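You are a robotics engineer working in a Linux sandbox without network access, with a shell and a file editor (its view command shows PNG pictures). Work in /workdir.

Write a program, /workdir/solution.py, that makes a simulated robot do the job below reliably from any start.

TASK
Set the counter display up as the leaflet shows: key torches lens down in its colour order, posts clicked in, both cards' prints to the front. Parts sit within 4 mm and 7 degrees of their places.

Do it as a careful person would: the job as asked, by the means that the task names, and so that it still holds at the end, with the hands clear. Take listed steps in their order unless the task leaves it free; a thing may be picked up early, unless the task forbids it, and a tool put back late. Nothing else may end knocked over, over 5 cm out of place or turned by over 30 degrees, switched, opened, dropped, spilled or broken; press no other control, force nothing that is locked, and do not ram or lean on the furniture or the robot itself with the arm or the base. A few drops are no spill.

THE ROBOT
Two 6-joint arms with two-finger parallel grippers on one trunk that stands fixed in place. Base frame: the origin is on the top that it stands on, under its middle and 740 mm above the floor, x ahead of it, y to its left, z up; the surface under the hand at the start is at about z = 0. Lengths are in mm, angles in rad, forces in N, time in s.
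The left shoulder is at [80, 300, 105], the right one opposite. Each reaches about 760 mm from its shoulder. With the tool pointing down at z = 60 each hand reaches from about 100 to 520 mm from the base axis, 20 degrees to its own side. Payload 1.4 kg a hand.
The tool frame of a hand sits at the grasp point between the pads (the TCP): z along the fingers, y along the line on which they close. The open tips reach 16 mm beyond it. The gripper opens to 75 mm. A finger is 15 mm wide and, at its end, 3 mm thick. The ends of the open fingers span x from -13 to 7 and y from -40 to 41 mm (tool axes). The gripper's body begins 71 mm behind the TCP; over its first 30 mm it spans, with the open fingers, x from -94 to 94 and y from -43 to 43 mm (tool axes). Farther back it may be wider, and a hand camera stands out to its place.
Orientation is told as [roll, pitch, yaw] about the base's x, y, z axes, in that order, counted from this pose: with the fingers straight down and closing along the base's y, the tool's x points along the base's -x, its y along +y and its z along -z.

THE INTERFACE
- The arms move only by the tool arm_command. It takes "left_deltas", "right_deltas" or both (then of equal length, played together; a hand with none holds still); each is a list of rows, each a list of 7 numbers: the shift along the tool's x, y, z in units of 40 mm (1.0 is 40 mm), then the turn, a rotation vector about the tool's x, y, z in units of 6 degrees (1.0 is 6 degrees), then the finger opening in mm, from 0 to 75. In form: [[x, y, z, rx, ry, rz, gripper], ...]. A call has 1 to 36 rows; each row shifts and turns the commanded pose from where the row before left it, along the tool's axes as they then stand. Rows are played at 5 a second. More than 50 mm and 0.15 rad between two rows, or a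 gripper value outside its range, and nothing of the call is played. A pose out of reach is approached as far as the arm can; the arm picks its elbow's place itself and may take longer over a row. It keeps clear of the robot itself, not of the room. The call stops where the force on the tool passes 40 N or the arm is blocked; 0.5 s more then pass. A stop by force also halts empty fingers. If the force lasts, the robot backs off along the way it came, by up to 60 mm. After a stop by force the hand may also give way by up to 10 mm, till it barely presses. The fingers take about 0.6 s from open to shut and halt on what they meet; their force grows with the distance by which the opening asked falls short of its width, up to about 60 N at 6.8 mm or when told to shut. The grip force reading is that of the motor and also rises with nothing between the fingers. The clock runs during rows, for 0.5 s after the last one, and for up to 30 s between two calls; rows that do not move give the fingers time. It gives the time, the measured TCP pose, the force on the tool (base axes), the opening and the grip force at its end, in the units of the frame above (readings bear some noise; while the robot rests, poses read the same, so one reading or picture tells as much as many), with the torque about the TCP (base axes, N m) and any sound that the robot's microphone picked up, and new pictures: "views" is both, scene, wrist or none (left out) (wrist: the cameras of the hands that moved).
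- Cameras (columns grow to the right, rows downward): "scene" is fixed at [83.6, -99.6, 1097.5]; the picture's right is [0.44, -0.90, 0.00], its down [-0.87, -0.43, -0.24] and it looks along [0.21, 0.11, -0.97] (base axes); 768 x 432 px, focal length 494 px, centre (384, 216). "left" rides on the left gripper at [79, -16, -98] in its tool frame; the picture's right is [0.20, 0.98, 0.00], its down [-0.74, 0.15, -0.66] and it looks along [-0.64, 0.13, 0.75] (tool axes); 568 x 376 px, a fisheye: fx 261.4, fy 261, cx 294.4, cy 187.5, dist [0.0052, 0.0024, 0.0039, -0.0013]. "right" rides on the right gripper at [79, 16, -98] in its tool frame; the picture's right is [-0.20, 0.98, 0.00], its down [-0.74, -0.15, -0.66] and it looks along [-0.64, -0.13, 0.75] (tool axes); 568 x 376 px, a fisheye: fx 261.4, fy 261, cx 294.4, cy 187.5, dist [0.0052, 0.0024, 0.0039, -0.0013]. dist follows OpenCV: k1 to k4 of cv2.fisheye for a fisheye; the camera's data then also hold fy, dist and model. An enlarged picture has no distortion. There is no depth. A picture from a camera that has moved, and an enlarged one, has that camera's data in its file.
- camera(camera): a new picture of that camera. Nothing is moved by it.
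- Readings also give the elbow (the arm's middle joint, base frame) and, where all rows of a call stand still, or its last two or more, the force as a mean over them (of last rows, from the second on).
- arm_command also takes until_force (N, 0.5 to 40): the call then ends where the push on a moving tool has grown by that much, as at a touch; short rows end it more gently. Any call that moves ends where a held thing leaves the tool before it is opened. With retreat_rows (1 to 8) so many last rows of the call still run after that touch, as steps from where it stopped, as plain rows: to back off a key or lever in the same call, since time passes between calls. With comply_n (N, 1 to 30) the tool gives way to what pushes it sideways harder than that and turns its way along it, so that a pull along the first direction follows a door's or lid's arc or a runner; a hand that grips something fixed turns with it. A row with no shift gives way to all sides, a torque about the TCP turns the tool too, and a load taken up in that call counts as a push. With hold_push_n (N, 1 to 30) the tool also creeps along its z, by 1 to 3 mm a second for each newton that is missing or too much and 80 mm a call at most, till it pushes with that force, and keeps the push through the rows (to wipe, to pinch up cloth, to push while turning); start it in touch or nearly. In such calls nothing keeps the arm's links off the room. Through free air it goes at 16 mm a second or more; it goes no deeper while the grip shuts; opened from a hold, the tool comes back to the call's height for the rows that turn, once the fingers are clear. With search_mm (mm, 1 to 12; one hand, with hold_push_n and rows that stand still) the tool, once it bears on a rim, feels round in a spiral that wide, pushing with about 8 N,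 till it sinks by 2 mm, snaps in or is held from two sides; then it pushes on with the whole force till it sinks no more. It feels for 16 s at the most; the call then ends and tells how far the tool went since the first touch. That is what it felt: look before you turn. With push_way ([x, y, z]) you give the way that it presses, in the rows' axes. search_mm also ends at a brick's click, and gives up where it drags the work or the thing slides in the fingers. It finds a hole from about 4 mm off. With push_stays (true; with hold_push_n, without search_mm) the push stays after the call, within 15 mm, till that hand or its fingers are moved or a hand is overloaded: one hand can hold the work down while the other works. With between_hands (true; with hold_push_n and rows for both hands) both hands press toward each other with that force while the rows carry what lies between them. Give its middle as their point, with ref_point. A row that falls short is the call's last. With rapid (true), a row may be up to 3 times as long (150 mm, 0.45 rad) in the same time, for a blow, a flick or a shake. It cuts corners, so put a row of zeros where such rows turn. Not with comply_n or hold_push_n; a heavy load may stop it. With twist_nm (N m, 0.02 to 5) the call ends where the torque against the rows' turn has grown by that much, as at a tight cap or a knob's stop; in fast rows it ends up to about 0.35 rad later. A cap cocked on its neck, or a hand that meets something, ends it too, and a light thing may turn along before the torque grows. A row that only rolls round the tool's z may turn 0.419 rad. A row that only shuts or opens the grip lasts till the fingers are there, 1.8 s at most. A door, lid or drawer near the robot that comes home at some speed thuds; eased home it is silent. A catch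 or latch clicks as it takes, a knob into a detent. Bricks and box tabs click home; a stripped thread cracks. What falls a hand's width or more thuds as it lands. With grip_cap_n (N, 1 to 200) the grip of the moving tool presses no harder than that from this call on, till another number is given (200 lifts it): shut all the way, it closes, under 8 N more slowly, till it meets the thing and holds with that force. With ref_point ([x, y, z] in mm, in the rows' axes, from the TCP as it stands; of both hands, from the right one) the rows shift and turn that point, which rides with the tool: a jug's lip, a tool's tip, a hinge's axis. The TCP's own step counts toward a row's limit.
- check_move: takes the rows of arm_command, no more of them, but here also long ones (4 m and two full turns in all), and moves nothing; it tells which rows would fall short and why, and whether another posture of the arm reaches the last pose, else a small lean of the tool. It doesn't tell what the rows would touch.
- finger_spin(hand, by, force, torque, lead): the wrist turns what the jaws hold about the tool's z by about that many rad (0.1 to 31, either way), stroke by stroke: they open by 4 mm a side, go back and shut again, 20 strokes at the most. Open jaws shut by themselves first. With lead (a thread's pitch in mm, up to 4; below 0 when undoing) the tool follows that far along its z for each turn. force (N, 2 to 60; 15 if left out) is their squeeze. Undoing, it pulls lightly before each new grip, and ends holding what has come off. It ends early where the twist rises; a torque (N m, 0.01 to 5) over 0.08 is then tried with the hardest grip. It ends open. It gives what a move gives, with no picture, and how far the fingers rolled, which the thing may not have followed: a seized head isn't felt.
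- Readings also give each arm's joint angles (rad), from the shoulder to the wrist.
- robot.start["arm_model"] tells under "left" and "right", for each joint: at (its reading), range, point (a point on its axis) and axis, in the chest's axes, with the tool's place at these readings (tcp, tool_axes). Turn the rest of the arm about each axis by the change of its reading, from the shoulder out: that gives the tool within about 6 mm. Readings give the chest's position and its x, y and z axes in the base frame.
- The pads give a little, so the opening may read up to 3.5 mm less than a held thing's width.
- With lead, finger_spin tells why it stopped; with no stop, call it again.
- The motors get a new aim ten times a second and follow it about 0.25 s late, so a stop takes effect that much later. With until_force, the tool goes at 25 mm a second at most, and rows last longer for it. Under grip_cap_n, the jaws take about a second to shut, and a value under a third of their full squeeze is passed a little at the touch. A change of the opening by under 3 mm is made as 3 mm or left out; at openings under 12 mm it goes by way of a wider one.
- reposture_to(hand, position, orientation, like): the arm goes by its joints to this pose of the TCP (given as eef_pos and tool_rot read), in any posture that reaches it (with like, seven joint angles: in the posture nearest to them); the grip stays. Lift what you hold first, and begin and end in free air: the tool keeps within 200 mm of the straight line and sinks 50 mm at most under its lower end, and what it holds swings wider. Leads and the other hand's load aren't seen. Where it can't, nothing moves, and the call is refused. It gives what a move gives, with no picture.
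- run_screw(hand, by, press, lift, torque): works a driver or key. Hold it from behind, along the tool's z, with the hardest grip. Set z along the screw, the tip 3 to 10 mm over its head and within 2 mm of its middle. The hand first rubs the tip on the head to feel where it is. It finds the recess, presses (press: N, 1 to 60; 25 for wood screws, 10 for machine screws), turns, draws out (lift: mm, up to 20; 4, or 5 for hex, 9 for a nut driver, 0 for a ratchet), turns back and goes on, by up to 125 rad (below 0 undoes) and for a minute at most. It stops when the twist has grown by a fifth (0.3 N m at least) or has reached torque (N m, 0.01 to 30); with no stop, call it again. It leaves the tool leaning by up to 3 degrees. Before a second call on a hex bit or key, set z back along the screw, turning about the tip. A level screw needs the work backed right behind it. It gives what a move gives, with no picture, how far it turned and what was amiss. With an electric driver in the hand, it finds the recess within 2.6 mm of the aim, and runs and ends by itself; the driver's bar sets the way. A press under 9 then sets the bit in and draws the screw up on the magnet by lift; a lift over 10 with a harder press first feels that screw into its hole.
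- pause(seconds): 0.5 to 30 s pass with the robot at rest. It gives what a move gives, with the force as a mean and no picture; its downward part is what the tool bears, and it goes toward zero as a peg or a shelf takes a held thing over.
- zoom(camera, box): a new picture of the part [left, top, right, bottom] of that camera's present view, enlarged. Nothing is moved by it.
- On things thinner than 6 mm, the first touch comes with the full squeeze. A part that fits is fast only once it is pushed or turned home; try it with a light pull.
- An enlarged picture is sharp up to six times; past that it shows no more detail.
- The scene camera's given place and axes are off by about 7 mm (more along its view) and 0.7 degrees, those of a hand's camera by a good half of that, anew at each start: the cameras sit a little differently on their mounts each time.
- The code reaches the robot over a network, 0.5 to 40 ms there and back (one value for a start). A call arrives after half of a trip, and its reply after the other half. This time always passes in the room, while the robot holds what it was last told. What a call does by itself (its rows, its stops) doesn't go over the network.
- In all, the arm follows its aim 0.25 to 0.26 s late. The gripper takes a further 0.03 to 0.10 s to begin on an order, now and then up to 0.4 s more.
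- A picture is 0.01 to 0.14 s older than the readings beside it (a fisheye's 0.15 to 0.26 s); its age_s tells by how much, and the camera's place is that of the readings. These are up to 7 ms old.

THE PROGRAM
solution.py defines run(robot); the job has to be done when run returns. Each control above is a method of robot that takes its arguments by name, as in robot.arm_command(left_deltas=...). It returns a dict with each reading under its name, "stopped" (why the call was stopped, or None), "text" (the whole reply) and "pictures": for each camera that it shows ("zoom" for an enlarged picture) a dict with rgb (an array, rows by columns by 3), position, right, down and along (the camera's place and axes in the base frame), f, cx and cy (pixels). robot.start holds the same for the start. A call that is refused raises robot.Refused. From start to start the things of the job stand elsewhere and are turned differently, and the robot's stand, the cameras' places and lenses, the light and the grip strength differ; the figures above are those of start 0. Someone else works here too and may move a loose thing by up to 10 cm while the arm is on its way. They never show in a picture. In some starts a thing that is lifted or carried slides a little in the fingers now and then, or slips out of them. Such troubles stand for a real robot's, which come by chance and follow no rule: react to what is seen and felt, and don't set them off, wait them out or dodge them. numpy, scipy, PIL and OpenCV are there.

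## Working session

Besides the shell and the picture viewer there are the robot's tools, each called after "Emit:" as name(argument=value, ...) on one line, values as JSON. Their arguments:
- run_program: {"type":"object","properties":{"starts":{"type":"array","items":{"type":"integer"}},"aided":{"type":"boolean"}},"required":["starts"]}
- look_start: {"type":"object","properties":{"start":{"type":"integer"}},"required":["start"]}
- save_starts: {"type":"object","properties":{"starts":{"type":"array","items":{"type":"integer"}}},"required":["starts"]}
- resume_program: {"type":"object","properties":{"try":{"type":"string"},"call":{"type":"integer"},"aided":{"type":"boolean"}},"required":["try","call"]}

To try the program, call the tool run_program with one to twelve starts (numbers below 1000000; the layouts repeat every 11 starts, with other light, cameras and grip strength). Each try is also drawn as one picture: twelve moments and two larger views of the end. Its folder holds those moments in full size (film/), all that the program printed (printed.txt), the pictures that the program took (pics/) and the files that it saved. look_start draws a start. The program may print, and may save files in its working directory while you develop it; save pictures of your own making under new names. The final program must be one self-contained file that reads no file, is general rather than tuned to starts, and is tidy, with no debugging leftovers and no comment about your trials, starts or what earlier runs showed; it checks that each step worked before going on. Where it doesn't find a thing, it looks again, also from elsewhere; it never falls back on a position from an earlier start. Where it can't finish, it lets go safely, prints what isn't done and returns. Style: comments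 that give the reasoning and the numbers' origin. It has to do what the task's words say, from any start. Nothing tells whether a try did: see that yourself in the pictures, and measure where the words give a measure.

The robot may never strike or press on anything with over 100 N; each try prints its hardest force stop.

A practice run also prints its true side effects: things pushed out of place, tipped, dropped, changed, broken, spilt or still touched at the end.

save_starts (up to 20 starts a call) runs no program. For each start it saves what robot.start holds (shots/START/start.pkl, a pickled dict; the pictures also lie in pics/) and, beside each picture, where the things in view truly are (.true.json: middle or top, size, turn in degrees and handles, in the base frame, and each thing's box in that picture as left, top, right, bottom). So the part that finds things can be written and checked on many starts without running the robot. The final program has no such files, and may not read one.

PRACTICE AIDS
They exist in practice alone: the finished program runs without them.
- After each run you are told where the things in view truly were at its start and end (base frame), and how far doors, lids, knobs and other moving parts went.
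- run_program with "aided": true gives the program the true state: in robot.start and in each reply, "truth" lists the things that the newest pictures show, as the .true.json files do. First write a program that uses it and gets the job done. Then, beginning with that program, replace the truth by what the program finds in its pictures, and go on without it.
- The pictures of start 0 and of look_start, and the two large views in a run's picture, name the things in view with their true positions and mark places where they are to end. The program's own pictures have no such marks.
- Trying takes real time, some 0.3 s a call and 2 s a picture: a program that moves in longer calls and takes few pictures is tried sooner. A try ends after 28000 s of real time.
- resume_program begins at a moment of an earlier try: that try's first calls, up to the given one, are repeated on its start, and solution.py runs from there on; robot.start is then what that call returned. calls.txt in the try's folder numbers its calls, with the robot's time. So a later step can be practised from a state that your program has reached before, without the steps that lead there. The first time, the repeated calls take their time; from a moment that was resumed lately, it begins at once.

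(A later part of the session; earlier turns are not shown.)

```bash
cd /workdir; cat src/e_fit.py
```

```text
# ----------------------------------------------------------------------------
# Fitting shapes to the edges in pictures
# ----------------------------------------------------------------------------
NAMES = list(COLOURS)
LOG_COLOURS = np.log(np.array(list(COLOURS.values()), float))


class Fixture:
    """A shape that is fast on a frame, or in the room."""

    def __init__(self, shape, local, parent=None):
        self.shape, self.local, self.parent = shape, local, parent

    @property
    def pose(self):
        return self.local if self.parent is None else self.parent.pose @ self.local

    def twists(self):
        return self.parent.twists()


class Eye:
    """A pinhole camera: its frame (z along the view), its focal length and centre in pixels."""

    def __init__(self, camera, f, centre):
        self.camera, self.f, self.centre = camera, f, centre

    def pixels(self, points):
        c = apply(inv(self.camera.pose), points)
        return c[..., :2] / np.maximum(c[..., 2:], 1.0) * self.f + self.centre

    def rays(self, pixels):
        xy = (np.asarray(pixels, float) - self.centre) / self.f
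        return np.concatenate([xy, np.ones_like(xy[..., :1])], -1) @ self.camera.pose[:3, :3].T

    def on_level(self, pixels, z):
        eye, rays = self.camera.pose[:3, 3], self.rays(pixels)
        return eye + rays * (z - eye[2]) / np.minimum(rays[..., 2:], -1e-6)

    def cast(self, pixels, things):
        """What the model shows at these pixels: depth, thing (-1 for the table), normal and colour."""
        C, rays = self.camera.pose, self.rays(pixels)
        depth = np.minimum(-C[2, 3] / np.minimum(rays[:, 2], -1e-6), 1e4) + 3
        owner, colour, normal = np.full(len(rays), -1), np.zeros(len(rays), int), np.tile(Z, (len(rays), 1))
        for i, thing in enumerate(things):
            T, shape = thing.pose, thing.shape
            seen = apply(inv(C) @ T, shape.corners)
            if seen[:, 2].max() < 1:
                continue
            uv = seen[:, :2] / np.maximum(seen[:, 2:], 0.01) * self.f + self.centre
            near = np.flatnonzero(((pixels >= uv.min(0)) & (pixels <= uv.max(0))).all(1))
            if not len(near):
                continue
            low, high = np.minimum.reduceat(uv, shape.first), np.maximum.reduceat(uv, shape.first)
            u, v = pixels[near].T
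            within = (u >= low[:, :1]) & (u <= high[:, :1]) & (v >= low[:, 1:]) & (v <= high[:, 1:])
            eye, local = apply(inv(T), C[:3, 3]), rays[near] @ T[:3, :3]
            for p in np.flatnonzero(within.any(1)):
                piece, k = shape.pieces[p], np.flatnonzero(within[p])
                slope = local[k] @ piece.planes[:, :3].T + 1e-12
                t = -(piece.planes[:, :3] @ eye + piece.planes[:, 3]) / slope
                enters = np.where(slope < 0, t, -np.inf)
                first, k = enters.max(1), near[k]
                hit = (first < np.where(slope > 0, t, np.inf).min(1)) & (first > 0) & (first < depth[k])
                k = k[hit]
                depth[k], owner[k], colour[k] = first[hit], i, NAMES.index(piece.colour)
                normal[k] = piece.planes[enters[hit].argmax(1), :3] @ T[:3, :3].T
        return depth, owner, normal, colour


class View(Eye):
    """An enlarged picture, which has no distortion, and all that may show in it."""

    def __init__(self, picture, camera, scene):
        # The centre is told from the picture's corner, pixels are counted from their middle.
        super().__init__(camera, picture["f"], np.array([picture["cx"], picture["cy"]]) - 0.5)
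        self.rgb, self.scene = picture["rgb"], scene
        self.size = np.array(self.rgb.shape[1::-1])
        # In logarithms an edge on the dark base counts as much as one on a white step.
        self.log = np.log(cv2.GaussianBlur(self.rgb.astype(np.float32), (0, 0), 0.7) + 12)

    def holds(self, pixels, margin=0):
        return ((pixels >= margin) & (pixels <= self.size - 1 - margin)).all(-1)

    def sample(self, pixels):
        p = pixels.astype(np.float32)
        return cv2.remap(self.log, p[..., 0], p[..., 1], cv2.INTER_LINEAR, borderMode=cv2.BORDER_REPLICATE)


class Marks:
    """Points on the edges of a thing that a view should show, with the contrast expected across each."""

    def __init__(self, view, thing, outline=False, count=300):
        self.view, self.thing = view, thing
        shape, T = thing.shape, thing.pose
        facing = shape.faces[..., :3] @ apply(inv(T), view.camera.pose[:3, 3]) + shape.faces[..., 3] > 0
        sharp = (shape.faces[:, 0, :3] * shape.faces[:, 1, :3]).sum(1) < np.cos(24 * DEG)
        edges = shape.edges[(facing[:, 0] != facing[:, 1]) | (facing[:, 0] & sharp)]
        ends = view.pixels(apply(T, shape.corners))[edges]
        length = np.minimum(norm(ends[:, 1] - ends[:, 0], axis=1), 2000)
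        along = np.cumsum(length)
        at = np.arange(1.0, length.sum(), max(2.0, length.sum() / (20 * count)))
        k = np.searchsorted(along, at)
        edges, t = edges[k], ((along[k] - at) / length[k])[:, None]
        across = unit(ends[k, 1] - ends[k, 0])[:, ::-1] * [1, -1]
        points = shape.corners[edges[:, 0]] * t + shape.corners[edges[:, 1]] * (1 - t)
        depth = apply(inv(view.camera.pose) @ T, points)[:, 2]
        uv = view.pixels(apply(T, points))
        k = np.flatnonzero(view.holds(uv, 4) & (depth > 20))
        k = k[::max(1, len(k) // (3 * count))]
        # An edge shows where the two rays beside it meet different surfaces and nothing lies before it.
        scene = [thing] + [other for other in view.scene if other is not thing]
        beside = np.vstack([uv[k] - 0.4 * across[k], uv[k] + 0.4 * across[k]])
        (d0, d1), (o0, o1), (n0, n1), (c0, c1) = (np.split(a, 2) for a in view.cast(beside, scene))
        shows = (np.minimum(d0, d1) > depth[k] * (1 - 3 / view.f) - 0.4) & ((o0 == 0) | (o1 == 0))
        crease = ((n0 * n1).sum(1) < np.cos(24 * DEG)) & (not (outline or shape.smooth))
        keep = np.flatnonzero(shows & ((c0 != c1) | crease))
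        keep = keep[::max(1, round(len(keep) / count))]
        # Light comes from above: an upright face is about two thirds as bright as a level one.
        self.contrast = (LOG_COLOURS[c1] - LOG_COLOURS[c0] + 0.4 * (n1[:, 2:] - n0[:, 2:]))[keep]
        self.border, k = (c0 != c1)[keep], k[keep]
        self.points, self.across, self.scale = points[k], across[k], depth[k] / view.f
        self.edges, self.t = edges[k], t[k]
        self.target, self.weight = uv[k], np.zeros(len(k))

    def __len__(self):
        return len(self.points)

    def search(self, reach):
        """Finds the picture's edge for each point, within reach (mm) across the model's edge."""
        view = self.view
        uv = view.pixels(apply(self.thing.pose, self.points))
        reach = np.clip(reach / self.scale, 2.0, 90)[:, None]
        steps = np.arange(-np.ceil(reach.max()) - 2, np.ceil(reach.max()) + 2.1, 0.5)
        line = uv[:, None] + steps[:, None] * self.across[:, None]
        side = self.across[:, None, ::-1] * [1, -1]
        profile = sum(view.sample(line + s * side) for s in (-1.5, 0, 1.5)) / 3
        rise, steps = profile[:, 4:] - profile[:, :-4], steps[2:-2]
        expected = norm(self.contrast, axis=1, keepdims=True)
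        strength = np.where(expected > 0.45, (rise * unit(self.contrast)[:, None]).sum(2), norm(rise, axis=2))
        # Contrast beyond what is expected earns nothing, so a foreign edge nearby does not win by it.
        score = np.minimum(strength, 0.5 * np.maximum(expected, 0.4)) * np.exp(-(steps / reach) ** 2)
        peak = (strength >= np.roll(strength, 1, 1)) & (strength > np.roll(strength, -1, 1))
        score *= peak & (np.abs(steps) <= reach) & view.holds(line[:, 2:-2], 1)
        best, i = np.clip(score.argmax(1), 1, len(steps) - 2), np.arange(len(uv))
        a, b, c = strength[i, best - 1], strength[i, best], strength[i, best + 1]
        offset = steps[best] + np.clip(0.25 * (c - a) / np.maximum(2 * b - a - c, 1e-6), -0.3, 0.3)
        self.target = uv + offset[:, None] * self.across
        self.weight = (score[i, best] > 0) * np.clip((b - 0.04 - 0.08 * expected[:, 0]) / 0.08, 0, 1)

    def projection(self):
        """The points' pixels, and how those move with a twist of the thing (points x 2 x 6)."""
        C, points = self.view.camera.pose, apply(self.thing.pose, self.points)
        c = apply(inv(C), points)
        xy = c[:, :2] / c[:, 2:]
        g = (C[:3, :2].T - xy[:, :, None] * C[:3, 2]) * self.view.f / c[:, 2:, None]
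        return xy * self.view.f + self.view.centre, np.concatenate([g, np.cross(points[:, None], g)], 2)

    def misses(self):
        uv, J = self.projection()
        return ((uv - self.target) * self.across).sum(1), (J * self.across[:, :, None]).sum(1)

    def equations(self, width):
        """The normal equations for the twist; points more than width (mm) off their edge count little."""
        miss, J = self.misses()
        w = self.weight / (1 + (miss / (0.4 + width / self.scale)) ** 2) ** 2
        # A point is good to half a pixel and 0.25 mm, but neighbours err alike: all count as 25 at the most.
        w *= min(1, 25 / len(self)) / (0.25 + (0.25 / self.scale) ** 2)
        return J.T @ (J * w[:, None]), J.T @ (w * miss)

    def agreement(self):
        """For each point: does it lie on an edge of the picture?"""
        return (self.weight > 0.3) & (np.abs(self.misses()[0]) < 0.8 + 0.4 / self.scale)


class Fit:
    """The belief's errors that bring some things onto a view's edges. The belief takes them only on accept."""

    def __init__(self, view, things, covariance):
        self.view, self.things, self.P = view, things, covariance
        self.belief = view.camera.belief
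        self.start = self.x = self.belief.x.copy()
        self.marks, self.match, self.surprise = [], 0.0, 0.0

    def mark(self, outline, count):
        self.marks = [m for m in (Marks(self.view, thing, outline, count) for thing in self.things) if len(m) > 5]
        if self.marks:
            self.A = np.vstack([m.thing.twists() - self.view.camera.twists() for m in self.marks])
        return bool(self.marks)

    def update(self, P):
        """The Kalman step from the start, under the covariance P: new errors, new covariance's loss, gain."""
        PA = P @ self.A.T
        S = self.A @ PA
        K = inv(np.eye(len(S)) + self.H @ S)
        return self.start + PA @ (K @ self.pull), (PA, K), self.pull @ S @ K @ self.pull

    def refine(self, x, reaches, count=300):
        """Wide searches use only edges between colours, which cannot be mistaken for a rib beside them."""
        self.belief.x, self.match = x.copy(), 0.0
        for reach in reaches:
            if not self.mark(reach > 1.6, count):
                break
            for widths in ((0.6, 0.3), (0.3, 0.2)):
                for m in self.marks:
                    m.search(reach)
                for width in widths:
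                    H, g = zip(*[m.equations(width * reach) for m in self.marks])
                    self.H = block_diag(*H)
                    self.pull = self.H @ self.A @ (self.belief.x - self.start) - np.concatenate(g)
                    self.belief.x, (_, K), _ = self.update(self.P)
        else:
            hits = np.concatenate([m.agreement() for m in self.marks])
            self.match = hits.sum() / (len(hits) + 6)
            self.surprise = (K @ self.pull) @ self.A @ (self.belief.x - self.start)
        self.x, self.belief.x = self.belief.x, self.start.copy()
        return self.match - 0.004 * self.surprise

    def seek(self, tries=4):
        """Tries a grid over what the covariance allows, and refines the best few of its points."""
        if not self.mark(True, 120):
            return self
        uv, J = zip(*[m.projection() for m in self.marks])
        uv, scale = np.vstack(uv), np.concatenate([m.scale for m in self.marks])
        root = np.linalg.cholesky(self.P + np.diag(1e-6 * np.diag(self.P) + 1e-14))
        J = np.concatenate([j @ a for j, a in zip(J, np.split(self.A @ root, len(J)))])
        # Only a few mixtures of the errors move the picture much; the grid runs along those.
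        _, size, modes = np.linalg.svd((J * scale[:, None, None]).reshape(-1, len(root)), full_matrices=False)
        size, modes = np.maximum(size[:6] / np.sqrt(len(uv)), 1e-6), modes[:6]
        pitch = max(1.5, 1.5 * np.median(scale))
        while np.prod(2 * np.floor(2.6 * size / pitch) + 1) > 20000:
            pitch *= 1.1
        grid = np.array(list(itertools.product(*[np.arange(-(2.6 * s // pitch), 2.6 * s // pitch + 1) * pitch / s for s in size])))
        grid, J = grid[norm(grid, axis=1) < 3], J @ modes.T
        less = max(1.0, 0.4 * pitch / np.median(scale))
        small = cv2.resize(self.view.log, None, fx=1 / less, fy=1 / less, interpolation=cv2.INTER_AREA)
        slope = np.concatenate(np.gradient(cv2.GaussianBlur(small, (0, 0), 1.5), axis=(1, 0)), 2) * 1.5 * np.sqrt(2 * np.pi)
        slope = np.pad(slope, ((1, 1), (1, 1), (0, 0)))
        contrast, across = (np.vstack([getattr(m, key) for m in self.marks]) for key in ("contrast", "across"))
        want = contrast / np.maximum(0.6 * (contrast ** 2).sum(1, keepdims=True), 0.05)
        want = (across[:, :, None] * want[:, None]).reshape(-1, 6).astype(np.float32)
        score = -0.004 * (grid ** 2).sum(1)
        for part in np.array_split(np.arange(len(grid)), 1 + len(grid) // 1000):
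            at = ((uv + np.tensordot(grid[part], J, (1, 2)) + 0.5) / less + 1).astype(int)
            seen = slope[at[..., 1].clip(0, len(slope) - 1), at[..., 0].clip(0, slope.shape[1] - 1)]
            score[part] += np.einsum("gpc,pc->gp", seen, want).clip(-0.3, 1).mean(1)
        reaches = [r for r in (2 * pitch, pitch) if r > 2.5] + [2.5, 1.5, 0.8]
        best = (self.refine(self.start, reaches, 150), self.x)
        for _ in range(tries):
            if best[0] > 0.85 or not np.isfinite(score.max()):
                break
            step = grid[score.argmax()]
            score[norm((grid - step) * size, axis=1) < 2.1 * pitch] = -np.inf
            worth = self.refine(self.start + root @ (step @ modes), reaches, 150)
            if worth > best[0]:
                best = (worth, self.x)
        self.refine(best[1], (1.2, 0.7))
        return self

    def accept(self):
        """Keeps the result. Things are taken to have stayed put unless the picture speaks against it."""
        belief = self.belief
        stayed = self.update(self.P)[2] - self.update(belief.P)[2] < 16
        P = belief.P if stayed else self.P
        belief.x, (PA, K), _ = self.update(P)
        P = P - PA @ K @ self.H @ PA.T
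        belief.P = (P + P.T) / 2
        return stayed
```

```bash
cd /workdir; cat src/g_hand.py src/h_cell.py
```

```text
# ----------------------------------------------------------------------------
# Moving a hand
# ----------------------------------------------------------------------------
def pose_in(reply, side):
    T = shift(*reply[side + "_eef_pos"])
    T[:3, :3] = Rotation.from_euler("xyz", reply[side + "_tool_rot"]).as_matrix()
    return T @ POINTING_DOWN


def camera_in(picture):
    T = shift(*picture["position"])
    T[:3, :3] = Rotation.from_matrix(np.array([picture["right"], picture["down"], picture["along"]]).T).as_matrix()
    return T


def straight(A, B, pace, swing=0.12):
    """Poses from A to B, at most pace mm and swing rad apart."""
    distance, angle = apart(A, B)
    n = int(np.ceil(max(distance / pace, angle / swing, 1)))
    return [between(A, B, (k + 1) / n) for k in range(n)]


class Hand(Arm):
    """An arm with its controls. It keeps the commanded pose, since rows count from there."""

    # A joint comes to rest this far behind its command (rad); measured on stairs of small steps.
    FRICTION = np.array([0.002, 0.0035, 0.002, 0.004, 0.0045, 0.0045])
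    # Points whose travel stands for that of the whole hand.
    OUTLIERS = np.array([(0, 0, 0), (90, 0, -100), (-90, 0, -100), (-44, 0, -200)], float)

    def __init__(self, cell, side, start):
        foot = np.add(start["chest position"], start["arm_model"][side]["point"][0])
        super().__init__(cell.belief, side, shift(*foot[:2].round()))
        self.cell, self.aim, self.ordered = cell, pose_in(start, side), 75.0
        self.droop, self.force = np.zeros(6), np.zeros(3)
        self.take(start)

    def take(self, reply):
        self.read(pose_in(reply, self.side))
        self.opening, self.force = reply[self.side + "_gripper_width"], np.array(reply[self.side + "_contact_force"])

    def bodies(self):
        """What the cameras see of the arm; the fingers come first."""
        # The pads give a little, so a held thing is wider than the opening reads.
        fingers = [Fixture(shape, shift(y=side * self.opening / 2), self) for side, shape in zip((1, -1), FINGER_SHAPES)]
        return fingers + [Fixture(WRIST_SHAPE, np.eye(4), self)] + [
            Fixture(shape, self.frames()[k]) for k, shape in LINK_SHAPES.items()]

    def load(self):
        return None if self.held is None else apply(self.held.local, self.held.kind.points)

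    def command(self, poses, opening=None, **options):
        """Plays poses, given as the motors read them. Returns the last reply."""
        self.ordered = self.ordered if opening is None else float(opening)
        for first in range(0, len(poses), 36):
            part = poses[first:first + 36]
            steps = [to_vector(inv(a) @ b) for a, b in zip([self.aim] + part, part)]
            rows = [[*map(float, d[:3] / 40), *map(float, d[3:] / (6 * DEG)), self.ordered] for d in steps]
            reply = self.cell.call("arm_command", **{self.side + "_deltas": rows}, **options)
            short = "out of reach" in reply["text"]
            # After a stop, a row that fell short or a call that feels its way, the command is where the tool is.
            gave = reply["stopped"] or short or "hold_push_n" in options
            self.aim = self.reading(self.q) if gave else part[-1]
            if self.held is not None and self.ordered == 0 and self.opening < max(self.held_width - 6, 0.8):
                raise Dropped(f"the {self.held.name} has left the {self.side} hand")
            if short or (reply["stopped"] and "until_force" not in options):
                raise Trouble(f"the {self.side} arm stopped short: {reply['stopped'] or 'out of reach'}")
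        return reply

    def jaws(self, opening, squeeze=200):
        """Opens to that width, or shuts with that force."""
        self.command([self.aim] * 2, opening, grip_cap_n=squeeze)

    def aim_at(self, pose):
        """The command under which the tool comes to rest at this true pose, and the posture there."""
        q = self.posture(pose)
        if leeway(q) < -0.02:
            raise NoWay(f"the {self.side} arm cannot reach a pose")
        lead = self.droop + self.FRICTION * np.tanh((q - self.q) / 0.004)
        return self.reading(np.clip(q + lead, LOWEST, HIGHEST)), q

    def glide(self, pose, pace=20.0, free=True, **options):
        """Goes straight to a true pose. In free air, what it misses by goes into the next aim."""
        aim, q = self.aim_at(pose)
        reply = self.command(straight(self.aim, aim, pace), **options)
        if free:
            self.droop = np.clip(self.droop + 0.6 * (q - self.q), -0.06, 0.06)
        return reply

    def settle(self, pose, near, point=(0, 0, 0), axis=Z, tries=5):
        """Goes to a pose till a point of the tool is that near to its place, and twice as near across an axis."""
        for _ in range(tries):
            miss = apply(self.pose, point) - apply(pose, point)
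            along = miss @ axis
            if norm(miss - along * axis) < near and abs(along) < 2 * near and apart(self.pose, pose)[1] < 0.015 * near:
                return
            self.glide(pose)

    def strides(self, a, b):
        """How far the hand goes (mm) between postures."""
        points = [apply(joint_frames(q)[6], self.OUTLIERS) for q in (a, b)]
        return norm(points[0] - points[1], axis=-1).max(-1)

    def route(self, goal, obstacles, opening, margin=18.0):
        """Postures from here to the goal that keep the margin: the shortest way over a net of trial postures."""
        ends, load = np.array([self.q, goal]), self.load()
        at_ends = self.clearance(ends, obstacles, opening, load)

        def spare(q):
            # Close to an end the way needs little more room than the end itself has.
            needed = np.min([0.8 * min(gap, 1.25 * gap) - 1 + 0.2 * self.strides(q, end) for gap, end in zip(at_ends, ends)], 0)
            return self.clearance(q, obstacles, opening, load) - np.minimum(needed, margin)

        def leg(a, b):
            return np.linspace(a, b, 3 + int(np.abs(b - a) @ (500, 500, 400, 250, 200, 100) / 20))

        if spare(leg(*ends)).min() > 0:
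            return ends
        random, tools = self.cell.random, self.frames_at(ends)[6]
        raised = [moved(T, way * d) for T in tools for way in (Z, -T[:3, 2]) for d in (15, 35, 60, 100, 150)]
        raised = self.posture(np.array(raised))
        for count in (40, 100, 250):
            along = np.clip(random.uniform(-0.3, 1.3, (6 * count, 1)), 0, 1)
            nodes = ends[0] + along * (goal - ends[0]) + random.normal(size=(6 * count, 6)) * random.uniform(0.05, 0.6, (6 * count, 1))
            nodes = np.vstack([raised, nodes])
            nodes = nodes[leeway(nodes) > 0.02]
            nodes = np.vstack([ends, nodes[spare(nodes) > 0][:count]])
            lengths = norm((nodes[:, None] - nodes) * (1, 1, 1, 0.7, 0.7, 0.4), axis=2) + 0.05
            clear = set()
            for _ in range(4 * count):
                total, before = dijkstra(lengths, indices=0, return_predecessors=True)
                if not np.isfinite(total[1]):
                    break
                way = [1]
                while way[0]:
                    way.insert(0, before[way[0]])
                for a, b in zip(way, way[1:]):
                    if (a, b) not in clear and spare(leg(nodes[a], nodes[b])).min() <= 0:
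                        lengths[a, b] = lengths[b, a] = np.inf
                        break
                    clear.add((a, b))
                else:
                    return nodes[way]
        raise NoWay(f"no free way for the {self.side} arm")

    def travel(self, goal, opening=None):
        """Goes to a posture round all that is known, more slowly where there is little room."""
        opening = self.opening if opening is None else opening
        obstacles = self.cell.obstacles(self, transit=True)
        widest = max(opening, self.opening)
        way, poses = self.route(goal, obstacles, widest), []
        gentle = 0.5 if self.held is not None and self.held.kind.squeeze > 50 else 1.0
        for a, b in zip(way, way[1:]):
            q = np.linspace(a, b, 60)
            tools = self.reading(q)
            pace = np.clip(self.clearance(q[1:], obstacles, widest, self.load()) + 10, 15, 45)
            swing = Rotation.from_matrix(np.swapaxes(tools[1:, :3, :3], 1, 2) @ tools[:-1, :3, :3]).magnitude()
            rows = np.maximum.reduce([self.strides(q[1:], q[:-1]) / pace, swing / 0.13, np.full(59, np.abs(b - a).max() / 59 / 0.16)])
            rows = np.r_[0, np.cumsum(rows)] / gentle + 1e-9 * np.arange(60)
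            # Half a row at each end of a leg eases the start and keeps the late arm from cutting the corner.
            at = np.linspace(0, rows[-1], 2 * int(np.ceil(rows[-1])) + 1)
            t = np.interp(np.r_[at[1::2], rows[-1]], rows, np.linspace(0, 1, 60))
            poses += list(self.reading(a + t[:, None] * (b - a)))
        self.command(straight(self.aim, poses[0], 20) + poses[1:], None if self.held else opening)
        self.droop = np.clip(goal - self.q - self.FRICTION * np.tanh((goal - way[-2]) / 0.004), -0.06, 0.06) * 0.7
# ----------------------------------------------------------------------------
# The work place: what stands where, and looking at it
# ----------------------------------------------------------------------------
# How far a thing may have gone unseen: on the table, in a seat, and in the fingers (the tool's axes).
NUDGED = spread(4, 0.02, 0.02, 4)
LIFTED = spread(0.7, 3, 1.5, 1)
SLID = np.array([3, 0.5, 3, 1.5 * DEG, 5 * DEG, 1.5 * DEG])
GOOD_MATCH = 0.55


class Cell:
    def __init__(self, robot):
        self.robot, self.belief, self.random = robot, Belief(), np.random.default_rng(0)
        self.hands = {side: Hand(self, side, robot.start) for side in ("left", "right")}
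        self.left, self.right = self.hands.values()
        self.lenses = robot.start["pictures"]
        self.scene_camera = Frame(self.belief, camera_in(self.lenses["scene"]), spread(7, 12, 0.7, 0.7))
        for side, hand in self.hands.items():
            hand.camera = Frame(self.belief, inv(hand.aim) @ camera_in(self.lenses[side]), spread(4, 4, 0.5, 0.5), hand)
        self.things, self.surveyed = [], False
        # The room's side wall can be as near as 180 mm to the right arm, but the hand starts clear of it.
        self.side_wall = min(-440, self.right.pose[1, 3] - 120)

    def add(self, kind):
        self.things.append(Thing(self.belief, kind))
        return self.things[-1]

    def call(self, control, **arguments):
        reply = getattr(self.robot, control)(**arguments)
        for hand in self.hands.values():
            hand.take(reply)
        return reply

    def other(self, hand):
        return self.left if hand is self.right else self.right

    def fixed_blocks(self):
        """The camera's pole between the arms, the arms' feet, and the walls (the back one 680 mm off or more)."""
        blocks = [block((-60, 45), (-50, 50), (0, 1000), 50), block((680, 900), (-1500, 1500), (0, 1500)),
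                  block((-500, 900), (self.side_wall - 200, self.side_wall), (0, 1500))]
        for hand in self.hands.values():
            blocks += placed(hand.local, [block((-38, 38), (-102, 102), (0, 8))])
        if not self.surveyed:
            # Till they are found, the rack's posts and the leaflet may stand anywhere in these two zones.
            blocks += [block((300, 700), (-900, 900), (0, 165)), block((500, 700), (-900, 900), (0, 330))]
        return blocks

    def thing_blocks(self, without=()):
        return [b for thing in self.things if thing.found and not any(thing.rides_on(w) for w in without)
                for b in thing.blocks()]

    def obstacles(self, hand, transit=False):
        """All that a hand may meet. On its way it keeps over the height of a lying part, which may have moved."""
        heavy = hand.held is not None and hand.held.kind.squeeze > 50
        return Obstacles(self.fixed_blocks() + self.thing_blocks([hand]) + self.other(hand).blocks(),
                         35 if transit and not heavy else 0)

    def bodies(self):
        return [thing for thing in self.things if thing.found] + self.left.bodies() + self.right.bodies()

    def view(self, hand, points):
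        """An enlarged picture of these points from a hand's camera, or with None from the scene camera."""
        camera, name = (hand.camera, hand.side) if hand else (self.scene_camera, "scene")
        lens, c = self.lenses[name], apply(inv(camera.pose), points)
        size = np.array(lens["rgb"].shape[1::-1])
        off_axis = np.arctan2(norm(c[:, :2], axis=1), c[:, 2])
        # The fisheye's radius is its angle to within 1 %. Beyond 50 degrees a flat picture is stretched too much.
        radius = np.minimum(off_axis, 50 * DEG) if hand else np.tan(np.minimum(off_axis, 60 * DEG))
        uv = unit(c[:, :2]) * radius[:, None] * lens["f"] + [lens["cx"], lens["cy"]]
        low, high = uv.min(0).clip(0, size), uv.max(0).clip(0, size)
        half = np.maximum((high - low) / 2 + 6, 32)
        middle = (low + high) / 2
        corners = np.r_[(middle - half).clip(0, size - 40), (middle + half).clip(40, size)]
        picture = self.robot.zoom(camera=name, box=[int(v) for v in corners])["pictures"]["zoom"]
        if hand:
            # The picture tells where the camera was read, and so where the arm had crept to by then.
            hand.read(camera_in(picture) @ inv(camera.home))
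        return View(picture, camera, self.bodies())

    def wide_view(self, hand):
        return self.view(hand, apply(hand.camera.pose, box((-1, 1), (-1, 1), [1.6])))

    def calibrate(self, hand):
        """Finds how the camera truly sits on the hand, from the hand's own fingers."""
        reading = pose_in(self.call("pause", seconds=0.5), hand.side)
        picture = self.robot.zoom(camera=hand.side, box=[150, 100, 430, 376])["pictures"]["zoom"]
        hand.camera.home = inv(reading) @ camera_in(picture)
        view = View(picture, hand.camera, hand.bodies())
        fit = Fit(view, view.scene[:2], self.belief.P).seek()
        if fit.match > GOOD_MATCH:
            fit.accept()
        return fit.match > GOOD_MATCH

    def follow(self, view, things, slack=1.0):
        """Corrects the belief about things that keep together by a view. Tells whether they are there."""
        P = self.belief.P.copy()
        for thing in things:
            P[thing.part, thing.part] += slack ** 2 * thing.slack
        fit = Fit(view, things, P).seek()
        if fit.match < GOOD_MATCH or fit.surprise > 40:
            return False
        fit.accept()
        return True

    def viewpoints(self, hand, points, weights, distances, toward=None):
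        """Free postures that show many of the points, the best first, each with its worth and what it shows."""
        n, random = 4000, self.random
        along = unit(random.normal(size=(n, 3)) * (1.0 if toward is None else 0.35) + (-0.8 * Z if toward is None else toward))
        eyes = points[random.choice(len(points), n, p=weights / weights.sum())] - along * random.uniform(*distances, (n, 1))
        cameras = from_axes(unit(np.cross(along, random.normal(size=(n, 3)))), along, eyes)
        # The fingers fill the picture's lower part, so the camera aims 10 degrees beyond the points.
        cameras = cameras @ turn(x=-10 * DEG)
        q = hand.posture(cameras @ inv(hand.camera.local))
        keep = leeway(q) > 0.08
        q, cameras, along = q[keep], cameras[keep], along[keep]
        seen = apply(inv(cameras), points)
        inside = (np.abs(seen[..., :2]).max(2) < 0.6 * seen[..., 2]) & (norm(seen, axis=2) < 1.5 * distances[1])
        liking = 1 - 0.08 * norm(q - hand.q, axis=1) - (0 if toward is None else 0.8 * (1 - along @ toward))
        best = np.argsort(-(inside @ weights) * liking)[:150]
        if len(best):
            best = best[hand.clearance(q[best], self.obstacles(hand, True), hand.opening, hand.load()) > 25][:25]
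        scene = [thing for thing in self.things if thing.found and not thing.rides_on(hand)] + self.other(hand).bodies()
        result = []
        for k in best:
            tool = cameras[k] @ inv(hand.camera.local)
            eye = Eye(Fixture(None, cameras[k]), 300, 0)
            own = [Fixture(body.shape, tool @ body.local) for body in hand.bodies()[:3]]
            shows = inside[k] & (eye.cast(eye.pixels(points), scene + own)[0] > seen[k, :, 2] - 30)
            result.append((shows @ weights * liking[k], q[k], shows))
        return sorted(result, key=lambda r: -r[0])

    def move_to_see(self, hands, points, weights, distances, toward=None):
        """Takes one of the hands to where its camera shows the points. Returns it and which points show."""
        options = [(*option, hand) for hand in hands for option in self.viewpoints(hand, points, weights, distances, toward)[:3]]
        for worth, q, shows, hand in sorted(options, key=lambda option: -option[0]):
            if worth > 0:
                try:
                    hand.travel(q)
                    return hand, shows
                except NoWay:
                    continue
        raise NoWay("no free place to look from")

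    def rise(self, hand):
        """From the start straight up over the posts' height; the wrist gets that high only when it leans."""
        T = hand.pose
        heading = turn(z=hand.q[0])
        hand.glide(shift(*T[:2, 3], 210) @ heading @ turn(y=-20 * DEG) @ POINTING_DOWN)
```

```bash
cd /workdir; cat dev/hooks.py dev/x_survey.py dev/mk.py dev/build.py dev/fake.py dev/tile.py
```

```text
"""dev-only instrumentation, appended to the sources in practice runs"""
import builtins,pickle,time,sys,os,traceback
np.set_printoptions(precision=2,suppress=True,linewidth=220)
class Dev:
    n=0;calls=0;t=0;log=None;t0=time.time();truth=None;view=None;cell=None
def note(*a):
    if Dev.log is None: Dev.log=open('log.txt','w')
    Dev.log.write('[%d c%d %.0fs cpu%.0f] '%(Dev.n,Dev.calls,time.time()-Dev.t0,time.process_time())+' '.join(str(v) for v in a)+'\n');Dev.log.flush()
def brief(T): return '(%.1f %.1f %.1f | %s)'%(*T[:3,3],' '.join('%.1f'%v for v in Rotation.from_matrix(T[:3,:3]).as_euler('xyz',degrees=True)))
class Wrapped:
    def __init__(s,robot): s.r=robot;s.start=robot.start;s.Refused=robot.Refused;Dev.truth=robot.start.get('truth')
    def __getattr__(s,name):
        def f(**k):
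            Dev.calls+=1;r=getattr(s.r,name)(**k);Dev.truth=r.get('truth') or Dev.truth
            if name=='zoom': Dev.picture=r['pictures']['zoom'];Dev.cam=k['camera']
            else:
                Dev.reply={a:b for a,b in r.items() if a not in('pictures','truth')}
                extra=[l for l in r['text'].split('\n') if not l.startswith(('time','left_','right_','chest','left joints','right joints'))]
                if extra or r['stopped']: note('  >>',name,r['stopped'],extra)
            return r
        return f
def overlay(view,marks,x=None):
    b=view.camera.belief;x0=b.x
    if x is not None: b.x=x
    im=getattr(view,'im',None)
    if im is None: im=np.clip(view.rgb[:,:,::-1]*1.15,0,255).astype(np.uint8)
    for m in marks:
        for p,o in zip(m.projection()[0],m.agreement()): cv2.circle(im,tuple(np.round(p*16).astype(int).clip(-99999,99999)),14,(0,255,0) if o else (0,0,255),-1,cv2.LINE_AA,4)
    b.x=x0;view.im=im;return im
_vi=View.__init__
def _view_init(s,*a):
    _vi(s,*a);Dev.n+=1;s.n=Dev.n;Dev.view=s
View.__init__=_view_init
def snapshot(name=None):
    c=Dev.cell;os.makedirs('snap',exist_ok=True)
    d=dict(x=c.belief.x,P=c.belief.P.astype(np.float64),picture={k:v for k,v in Dev.picture.items() if k!='rgb'},png=cv2.imencode('.png',Dev.picture['rgb'])[1],cam=Dev.cam,truth=Dev.truth,
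      things=[(t.name,t.found,t.home,t.slack,None if t.parent is None else (t.parent.side if isinstance(t.parent,Arm) else c.things.index(t.parent))) for t in c.things],
      hands={k:(h.q,h.levers,h.opening,h.camera.home,h.aim,None if h.held is None else c.things.index(h.held)) for k,h in c.hands.items()},scene=c.scene_camera.home,wall=c.side_wall)
    pickle.dump(d,open('snap/%s.pkl'%(name or '%03d'%Dev.n),'wb'))
_cv=Cell.view
def _cell_view(s,*a,**k):
    v=_cv(s,*a,**k);Dev.cell=s;snapshot();return v
Cell.view=_cell_view
_seek=Fit.seek
def _fit_seek(s,*a,**k):
    r=_seek(s,*a,**k)
    if not getattr(Dev,'quiet',False):
        os.makedirs('look',exist_ok=True);im=overlay(s.view,s.marks,s.x);cv2.imwrite('look/%03d.jpg'%s.view.n,im)
        b=s.belief;before=[inv(s.view.camera.pose)@t.pose for t in s.things];x0=b.x;b.x=s.x;after=[inv(s.view.camera.pose)@t.pose for t in s.things];b.x=x0
        note('  fit',Dev.cam,[getattr(t,'name','finger') for t in s.things],'match %.2f surprise %.0f n %d'%(s.match,s.surprise,sum(map(len,s.marks))),'moved',' '.join('%.1f/%.1f'%(apart(p,q)[0],apart(p,q)[1]/DEG) for p,q in zip(before,after)))
    return r
Fit.seek=_fit_seek
def run(robot):
    c=Cell(Wrapped(robot));Dev.cell=c
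    for h in c.hands.values():
        c.rise(h);h0=h.camera.home.copy();note('cal',c.calibrate(h),to_vector(inv(h0)@h.camera.home),brief(h.camera.local))
    pts=box(np.arange(50,620,50),np.arange(-650,700,50),[10]);w=np.ones(len(pts))
    for i in range(12):
        h,shows=c.move_to_see([c.left,c.right],pts,w,(280,400));w[shows]*=.1
        r=h.reading(h.q);c.wide_view(h);note(h.side,h.q,shows.sum(),(w==1).sum(),'creep',to_vector(inv(r)@h.reading(h.q))*[1,1,1,1e3,1e3,1e3],'droop',h.droop*1e3,Dev.picture['f'])
    for p in pts[[30,40,45,200,210]]: c.view(None,p+box((-150,150),(-150,150),[0]))
"""python3 dev/mk.py [experiment.py]: writes solution.py = sources + hooks + experiment"""
import sys;sys.path.insert(0,'/workdir/dev')
from build import source
s=source();open('/workdir/dev/lib.py','w').write(s)
h=open('/workdir/dev/hooks.py').read()
open('/workdir/dev/libh.py','w').write(s+'\n\n'+h)
open('/workdir/solution.py','w').write(s+'\n\n'+h+'\n\n'+open(sys.argv[1]).read())
import glob,sys
def source(skip=()):
    return '\n\n'.join(open(f).read() for f in sorted(glob.glob('/workdir/src/*.py')) if f.split('/')[-1][0] not in skip)
if __name__=='__main__':
    open(sys.argv[1] if len(sys.argv)>1 else '/workdir/dev/lib.py','w').write(source())
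"""a kinematic stand-in for the robot, to catch plain bugs offline (pictures are blank)"""
import pickle,numpy as np
from scipy.spatial.transform import Rotation
class Fake:
    class Refused(Exception): pass
    def __init__(s,k,L):
        s.L=L;s.start=pickle.load(open(f'/workdir/shots/{k}/start.pkl','rb'));s.T={h:L.pose_in(s.start,h) for h in('left','right')};s.g={h:75 for h in s.T}
        s.cam={h:np.linalg.inv(s.T[h])@L.camera_in(s.start['pictures'][h]) for h in s.T};s.rows=0
    def reply(s):
        r=dict(stopped=None,text='time: 0')
        for h,T in s.T.items():
            r[h+'_eef_pos']=T[:3,3].tolist();r[h+'_tool_rot']=Rotation.from_matrix((T@s.L.POINTING_DOWN)[:3,:3]).as_euler('xyz').tolist();r[h+'_gripper_width']=s.g[h];r[h+'_contact_force']=[0,0,0]
        return r
    def arm_command(s,**k):
        for h in s.T:
            for r in k.get(h+'_deltas',[]):
                d=np.array(r[:6])*[40,40,40,*[6*s.L.DEG]*3];assert np.linalg.norm(d[:3])<=50 and np.linalg.norm(d[3:])<=.15,d
                s.T[h]=s.T[h]@s.L.from_vector(d);s.g[h]=r[6];s.rows+=1
        return s.reply()
    def pause(s,**k): return s.reply()
    def zoom(s,camera,box):
        C=s.T[camera]@s.cam[camera] if camera!='scene' else s.L.camera_in(s.start['pictures']['scene'])
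        return dict(stopped=None,text='',pictures={'zoom':dict(rgb=np.zeros((568,568,3),np.uint8),f=400,cx=284,cy=284,position=C[:3,3],right=C[:3,0],down=C[:3,1],along=C[:3,2])})
import sys,cv2,numpy as np
def tile(files,cols=3,out='/workdir/dev/v.png',w=None,label=True):
    ims=[cv2.imread(f) if isinstance(f,str) else f for f in files]
    if w: ims=[cv2.resize(i,(w,int(i.shape[0]*w/i.shape[1])),interpolation=cv2.INTER_AREA if w<i.shape[1] else cv2.INTER_CUBIC) for i in ims]
    W=max(i.shape[1] for i in ims);H=max(i.shape[0] for i in ims)
    rows=(len(ims)+cols-1)//cols
    M=np.zeros((rows*H,cols*W,3),np.uint8)
    for k,i in enumerate(ims):
        y,x=k//cols*H,k%cols*W
        M[y:y+i.shape[0],x:x+i.shape[1]]=i
        if label and isinstance(files[k],str): cv2.putText(M,files[k].split('/')[-1][:-4],(x+4,y+16),0,.5,(0,0,255),1)
    cv2.imwrite(out,M)
if __name__=='__main__':
    tile(sys.argv[3:],int(sys.argv[1]),w=int(sys.argv[2]))
```

Emit:
run_program(starts=[0,2], aided=true)

```text
start 0: the program crashed; ended at 33 s after 19 calls; force stops 0; side effects: none; picture: runs/009_start0/film.png
truly, at the start (base frame, mm): display base middle [355.0, -84.0, 15.0], turned 93.0 degrees; low step middle [602.0, -240.0, 12.0], turned 94.0 degrees; key torch middle [373.0, 182.0, 11.0], turned 66.0 degrees; key torch middle [186.0, 28.0, 11.0], turned 61.0 degrees; key torch middle [480.0, 201.0, 11.0], turned 98.0 degrees; key torch middle [259.0, 244.0, 11.0], turned 87.0 degrees; tall step middle [206.0, -347.0, 24.0], turned -81.0 degrees; key torch middle [262.0, 103.0, 11.0], turned 89.0 degrees; key torch middle [394.0, 289.0, 11.0], turned 69.0 degrees; key torch middle [233.0, 332.0, 11.0], turned 88.0 degrees; key torch middle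 [408.0, 95.0, 11.0], turned 95.0 degrees; post cap middle [479.0, -34.0, 8.0], turned -23.0 degrees; post cap middle [181.0, 134.0, 8.0], turned -72.0 degrees; header card middle [466.0, -356.0, 36.0], turned -82.0 degrees; price card middle [415.0, -363.0, 23.0], turned -82.0 degrees; display post middle [401.0, -264.0, 84.0], turned -82.0 degrees
truly, at the end (base frame, mm): display base middle [355.0, -84.0, 15.0], turned 93.0 degrees; low step middle [602.0, -240.0, 12.0], turned 94.0 degrees; key torch middle [373.0, 182.0, 11.0], turned 66.0 degrees; key torch middle [186.0, 28.0, 11.0], turned 61.0 degrees; key torch middle [480.0, 201.0, 11.0], turned 98.0 degrees; key torch middle [259.0, 244.0, 11.0], turned 87.0 degrees; tall step middle [206.0, -347.0, 24.0], turned -81.0 degrees; key torch middle [262.0, 103.0, 11.0], turned 89.0 degrees; key torch middle [394.0, 289.0, 11.0], turned 69.0 degrees; key torch middle [233.0, 332.0, 11.0], turned 88.0 degrees; key torch middle [408.0, 95.0, 11.0], turned 95.0 degrees; post cap middle [479.0, -34.0, 8.0], turned -23.0 degrees; post cap middle [181.0, 134.0, 8.0], turned -72.0 degrees; header card middle [466.0, -356.0, 36.0], turned -82.0 degrees; price card middle [415.0, -363.0, 23.0], turned -82.0 degrees; display post middle [401.0, -264.0, 84.0], turned -82.0 degrees
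Traceback (most recent call last):
  File "solution.py", line 1310, in run
    h,shows=c.move_to_see([c.left,c.right],pts,w,(280,400));w[shows]*=.1
            ~~~~~~~~~~~~~^^^^^^^^^^^^^^^^^^^^^^^^^^^^^^^^^^
  File "solution.py", line 1237, in move_to_see
    hand.travel(q)
    ~~~~~~~~~~~^^^
  File "solution.py", line 1096, in travel
    self.command(straight(self.aim, poses[0], 20) + poses[1:], None if self.held else opening)
    ~~~~~~~~~~~~^^^^^^^^^^^^^^^^^^^^^^^^^^^^^^^^^^^^^^^^^^^^^^^^^^^^^^^^^^^^^^^^^^^^^^^^^^^^^^
  File "solution.py", line 999, in command
    raise Trouble(f"the {self.side} arm stopped short: {reply['stopped'] or 'out of reach'}")
<run_path>.Trouble: the left arm stopped short: out of reach

start 2: the program ran to its end; ended at 58 s after 35 calls; force stops 0; side effects: none; picture: runs/009_start2/film.png
truly, at the start (base frame, mm): display base middle [269.0, -273.0, 15.0], turned -12.0 degrees; low step middle [99.0, -493.0, 12.0], turned -46.0 degrees; key torch middle [418.0, -14.0, 11.0], turned 77.0 degrees; key torch middle [280.0, -130.0, 11.0], turned 101.0 degrees; key torch middle [384.0, 110.0, 11.0], turned 71.0 degrees; key torch middle [254.0, 39.0, 11.0], turned 77.0 degrees; tall step middle [432.0, -525.0, 24.0], turned -66.0 degrees; key torch middle [157.0, -66.0, 11.0], turned 98.0 degrees; key torch middle [407.0, 47.0, 11.0], turned 81.0 degrees; key torch middle [206.0, 118.0, 11.0], turned 95.0 degrees; key torch middle [385.0, -117.0, 11.0], turned 108.0 degrees; post cap middle [301.0, 196.0, 8.0], turned 16.0 degrees; post cap middle [452.0, 111.0, 8.0], turned 66.0 degrees; header card middle [581.0, -475.0, 36.0], turned -93.0 degrees; price card middle [529.0, -472.0, 23.0], turned -93.0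 degrees; display post middle [534.0, -372.0, 84.0], turned -93.0 degrees
truly, at the end (base frame, mm): display base middle [269.0, -273.0, 15.0], turned -12.0 degrees; low step middle [99.0, -493.0, 12.0], turned -46.0 degrees; key torch middle [418.0, -14.0, 11.0], turned 77.0 degrees; key torch middle [280.0, -130.0, 11.0], turned 101.0 degrees; key torch middle [384.0, 110.0, 11.0], turned 71.0 degrees; key torch middle [254.0, 39.0, 11.0], turned 77.0 degrees; tall step middle [432.0, -525.0, 24.0], turned -66.0 degrees; key torch middle [157.0, -66.0, 11.0], turned 98.0 degrees; key torch middle [407.0, 47.0, 11.0], turned 81.0 degrees; key torch middle [206.0, 118.0, 11.0], turned 95.0 degrees; key torch middle [385.0, -117.0, 11.0], turned 108.0 degrees; post cap middle [301.0, 196.0, 8.0], turned 16.0 degrees; post cap middle [452.0, 111.0, 8.0], turned 66.0 degrees; header card middle [581.0, -475.0, 36.0], turned -93.0 degrees; price card middle [529.0, -472.0, 23.0], turned -93.0 degrees; display post middle [534.0, -372.0, 84.0], turned -93.0 degrees
```

```bash
cd /workdir; cat runs/009_start0/log.txt; echo; cat runs/009_start2/log.txt; ls runs/009_start2 runs/009_start2/pics; cat runs/009_start0/calls.txt | cut -c1-200
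```

```text
[1 c3 3s cpu1]   fit left ['finger', 'finger'] match 0.79 surprise 2 n 841 moved 6.1/0.3 5.8/0.3
[1 c3 3s cpu1] cal True [-0.04 -0.1   0.38  0.    0.    0.  ] (79.9 -17.5 -103.3 | -41.2 0.2 78.1)
[2 c6 5s cpu1]   fit right ['finger', 'finger'] match 0.78 surprise 2 n 841 moved 4.1/0.4 4.1/0.4
[2 c6 5s cpu1] cal True [-0.42 -0.32  0.15  0.   -0.    0.  ] (81.5 18.2 -97.9 | -41.0 -0.4 101.6)
[3 c8 8s cpu1] right [ 0.85  0.04  1.58  1.34  0.53 -0.28] 70 254 creep [ 0.36 -0.38 -0.51  0.09  1.47 -1.02] droop [ 0.81  0.2   0.89  4.05 -0.53  4.73] 426.5
[4 c10 11s cpu1] right [ 0.42 -0.66  1.96  1.38  0.12 -0.98] 65 190 creep [-0.07  0.64 -0.2  -0.43 -0.21 -0.53] droop [ 4.83  3.28 -3.75 -0.68 -1.46 -2.87] 426.5
[5 c12 14s cpu2] left [ 0.79 -0.91  2.5   0.82 -0.05 -1.69] 58 137 creep [ 0.51 -0.05 -0.2  -0.71  0.89  0.53] droop [ 15.69  -0.2    4.98  -1.27 -11.6  -12.24] 426.5
[6 c14 17s cpu2] right [-0.26 -1.03  2.31  1.05 -0.02 -1.78] 60 88 creep [ 0.72  0.72  0.14 -0.49  0.36  2.3 ] droop [-4.17 -0.72  2.12  1.47  4.89  3.44] 426.5
[7 c16 21s cpu2] left [-1.31  0.27  1.35  1.11  0.05 -0.69] 61 65 creep [ 0.25 -0.09 -0.55 -0.88  0.62  0.03] droop [-3.64  6.13 -5.13  2.85  0.82  2.76] 426.5
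[8 c18 26s cpu2] left [ 0.75 -0.65  2.17  1.44  0.52 -0.21] 25 45 creep [ 0.27  0.16 -0.4   0.89  1.07 -0.63] droop [  6.49  -3.32   3.48  -5.69  -3.87 -11.01] 426.5
[8 c19 27s cpu2]   >> arm_command None ["left hand out of reach, approached as far as the arm can: row 6 (row 6: the arm would meet the robot's body; short by 23.0 mm and 0.122 rad)"]

[1 c3 2s cpu1]   fit left ['finger', 'finger'] match 0.85 surprise 0 n 828 moved 1.6/0.2 1.8/0.2
[1 c3 2s cpu1] cal True [-0.25  0.12 -0.1   0.   -0.   -0.  ] (77.0 -17.3 -98.4 | -41.0 -0.0 78.2)
[2 c6 6s cpu1]   fit right ['finger', 'finger'] match 0.76 surprise 1 n 790 moved 4.3/0.1 4.4/0.1
[2 c6 6s cpu1] cal True [ 0.94 -0.72  0.1   0.    0.    0.  ] (78.9 14.3 -100.4 | -41.0 -0.0 101.8)
[3 c8 10s cpu1] right [ 0.86  0.04  1.58  1.35  0.52 -0.29] 69 255 creep [ 0.26 -1.36 -0.99  1.02 -1.37 -0.39] droop [ 5.82 -3.3   5.75 -9.52 -1.85 -0.51] 426.5
[4 c10 14s cpu1] right [-0.27 -0.86  2.21  1.11  0.31 -1.25] 61 194 creep [ 0.35  0.23 -0.38 -0.11  0.11  0.02] droop [-0.83  2.06 -1.52  3.49  3.11  3.54] 426.5
[5 c12 17s cpu1] left [ 0.2  -0.66  1.92  1.4   0.05  1.56] 64 139 creep [ 0.17 -0.39  0.48  0.39  1.21 -0.51] droop [-0.37  0.6   0.95 -0.8   0.47 -0.47] 426.5
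[6 c14 19s cpu2] right [ 0.18 -0.8   2.2   1.43  0.42 -0.3 ] 64 103 creep [-0.07 -0.85 -0.93  0.32 -0.72  0.31] droop [-3.32  2.13 -1.51  0.64 -0.73  4.09] 426.5
[7 c16 23s cpu2] right [-0.75 -0.49  1.96  1.37 -0.01 -1.58] 37 74 creep [ 0.98  0.46 -0.17  1.18 -0.56  0.62] droop [ 1.25  4.92 -7.96  3.49 -1.65  0.08] 426.5
[8 c18 26s cpu2] left [-0.87 -0.25  1.93  1.14  0.37  0.79] 57 49 creep [-0.24 -0.14  0.3   0.85  0.49 -0.08] droop [-0.12  4.25 -1.15 -0.96  1.86 -2.93] 426.5
[9 c20 29s cpu2] left [-0.73 -0.05  2.04  0.92 -1.09  1.24] 48 31 creep [ 0.38 -0.45  0.37 -1.2   1.11 -0.56] droop [-0.59 -3.14  1.36 -4.89  0.95  5.7 ] 426.5
[10 c22 32s cpu2] right [-0.76 -0.38  1.94  1.27  0.45 -0.37] 51 24 creep [ 0.03 -0.1  -0.4  -0.74 -1.13  0.11] droop [-0.22 -1.31 -2.79  4.66  2.77  1.37] 426.5
[11 c24 36s cpu2] left [ 1.35 -0.55  2.15  1.19  0.12  1.62] 15 14 creep [ 0.54 -0.37  0.04 -0.54  1.35 -0.33] droop [-3.87  4.3  -0.02  3.19  4.35  7.59] 426.5
[12 c26 42s cpu2] left [ 0.58 -0.8   2.38  0.95  0.22 -1.81] 54 8 creep [ 0.46  0.2   0.27 -0.21  1.09 -0.  ] droop [-3.64  4.01 -1.48  2.65 -1.73  4.34] 426.5
[13 c28 45s cpu2] left [-1.03 -0.06  1.61  1.28  0.51 -1.28] 61 5 creep [ 0.57 -0.05  0.21 -0.63  1.18  0.23] droop [ 3.9   5.26 -9.13  0.11 -2.26 -5.13] 426.5
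[14 c30 47s cpu2] left [ 0.29 -0.09  1.57  1.35  0.33 -1.06] 47 3 creep [ 0.29  0.05  0.07  0.4   1.75 -2.  ] droop [-0.64  2.73  0.16  2.83  3.45  5.87] 426.5
runs/009_start2:
calls.txt
film
film.png
log.txt
look
pics
printed.txt
snap
solution.py

runs/009_start2/pics:
000_left.json
000_left.png
000_right.json
000_right.png
000_scene.json
000_scene.png
003_zoom.json
003_zoom.png
007_zoom.json
007_zoom.png
010_zoom.json
010_zoom.png
012_zoom.json
012_zoom.png
015_zoom.json
015_zoom.png
017_zoom.json
017_zoom.png
020_zoom.json
020_zoom.png
022_zoom.json
022_zoom.png
025_zoom.json
025_zoom.png
027_zoom.json
027_zoom.png
030_zoom.json
030_zoom.png
033_zoom.json
033_zoom.png
035_zoom.json
035_zoom.png
038_zoom.json
038_zoom.png
039_zoom.json
039_zoom.png
040_zoom.json
040_zoom.png
041_zoom.json
041_zoom.png
042_zoom.json
042_zoom.png
043_zoom.json
043_zoom.png
1 1.6 s arm_command
2 2.6 s pause
3 2.6 s zoom
4 4.5 s arm_command
5 5.5 s pause
6 5.5 s zoom
7 8.8 s arm_command
8 8.8 s zoom
9 11.7 s arm_command
10 11.7 s zoom
11 15.3 s arm_command
12 15.3 s zoom
13 18.6 s arm_command
14 18.6 s zoom
15 24.5 s arm_command
16 24.6 s zoom
17 30.8 s arm_command
18 30.8 s zoom
19 32.7 s arm_command
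```

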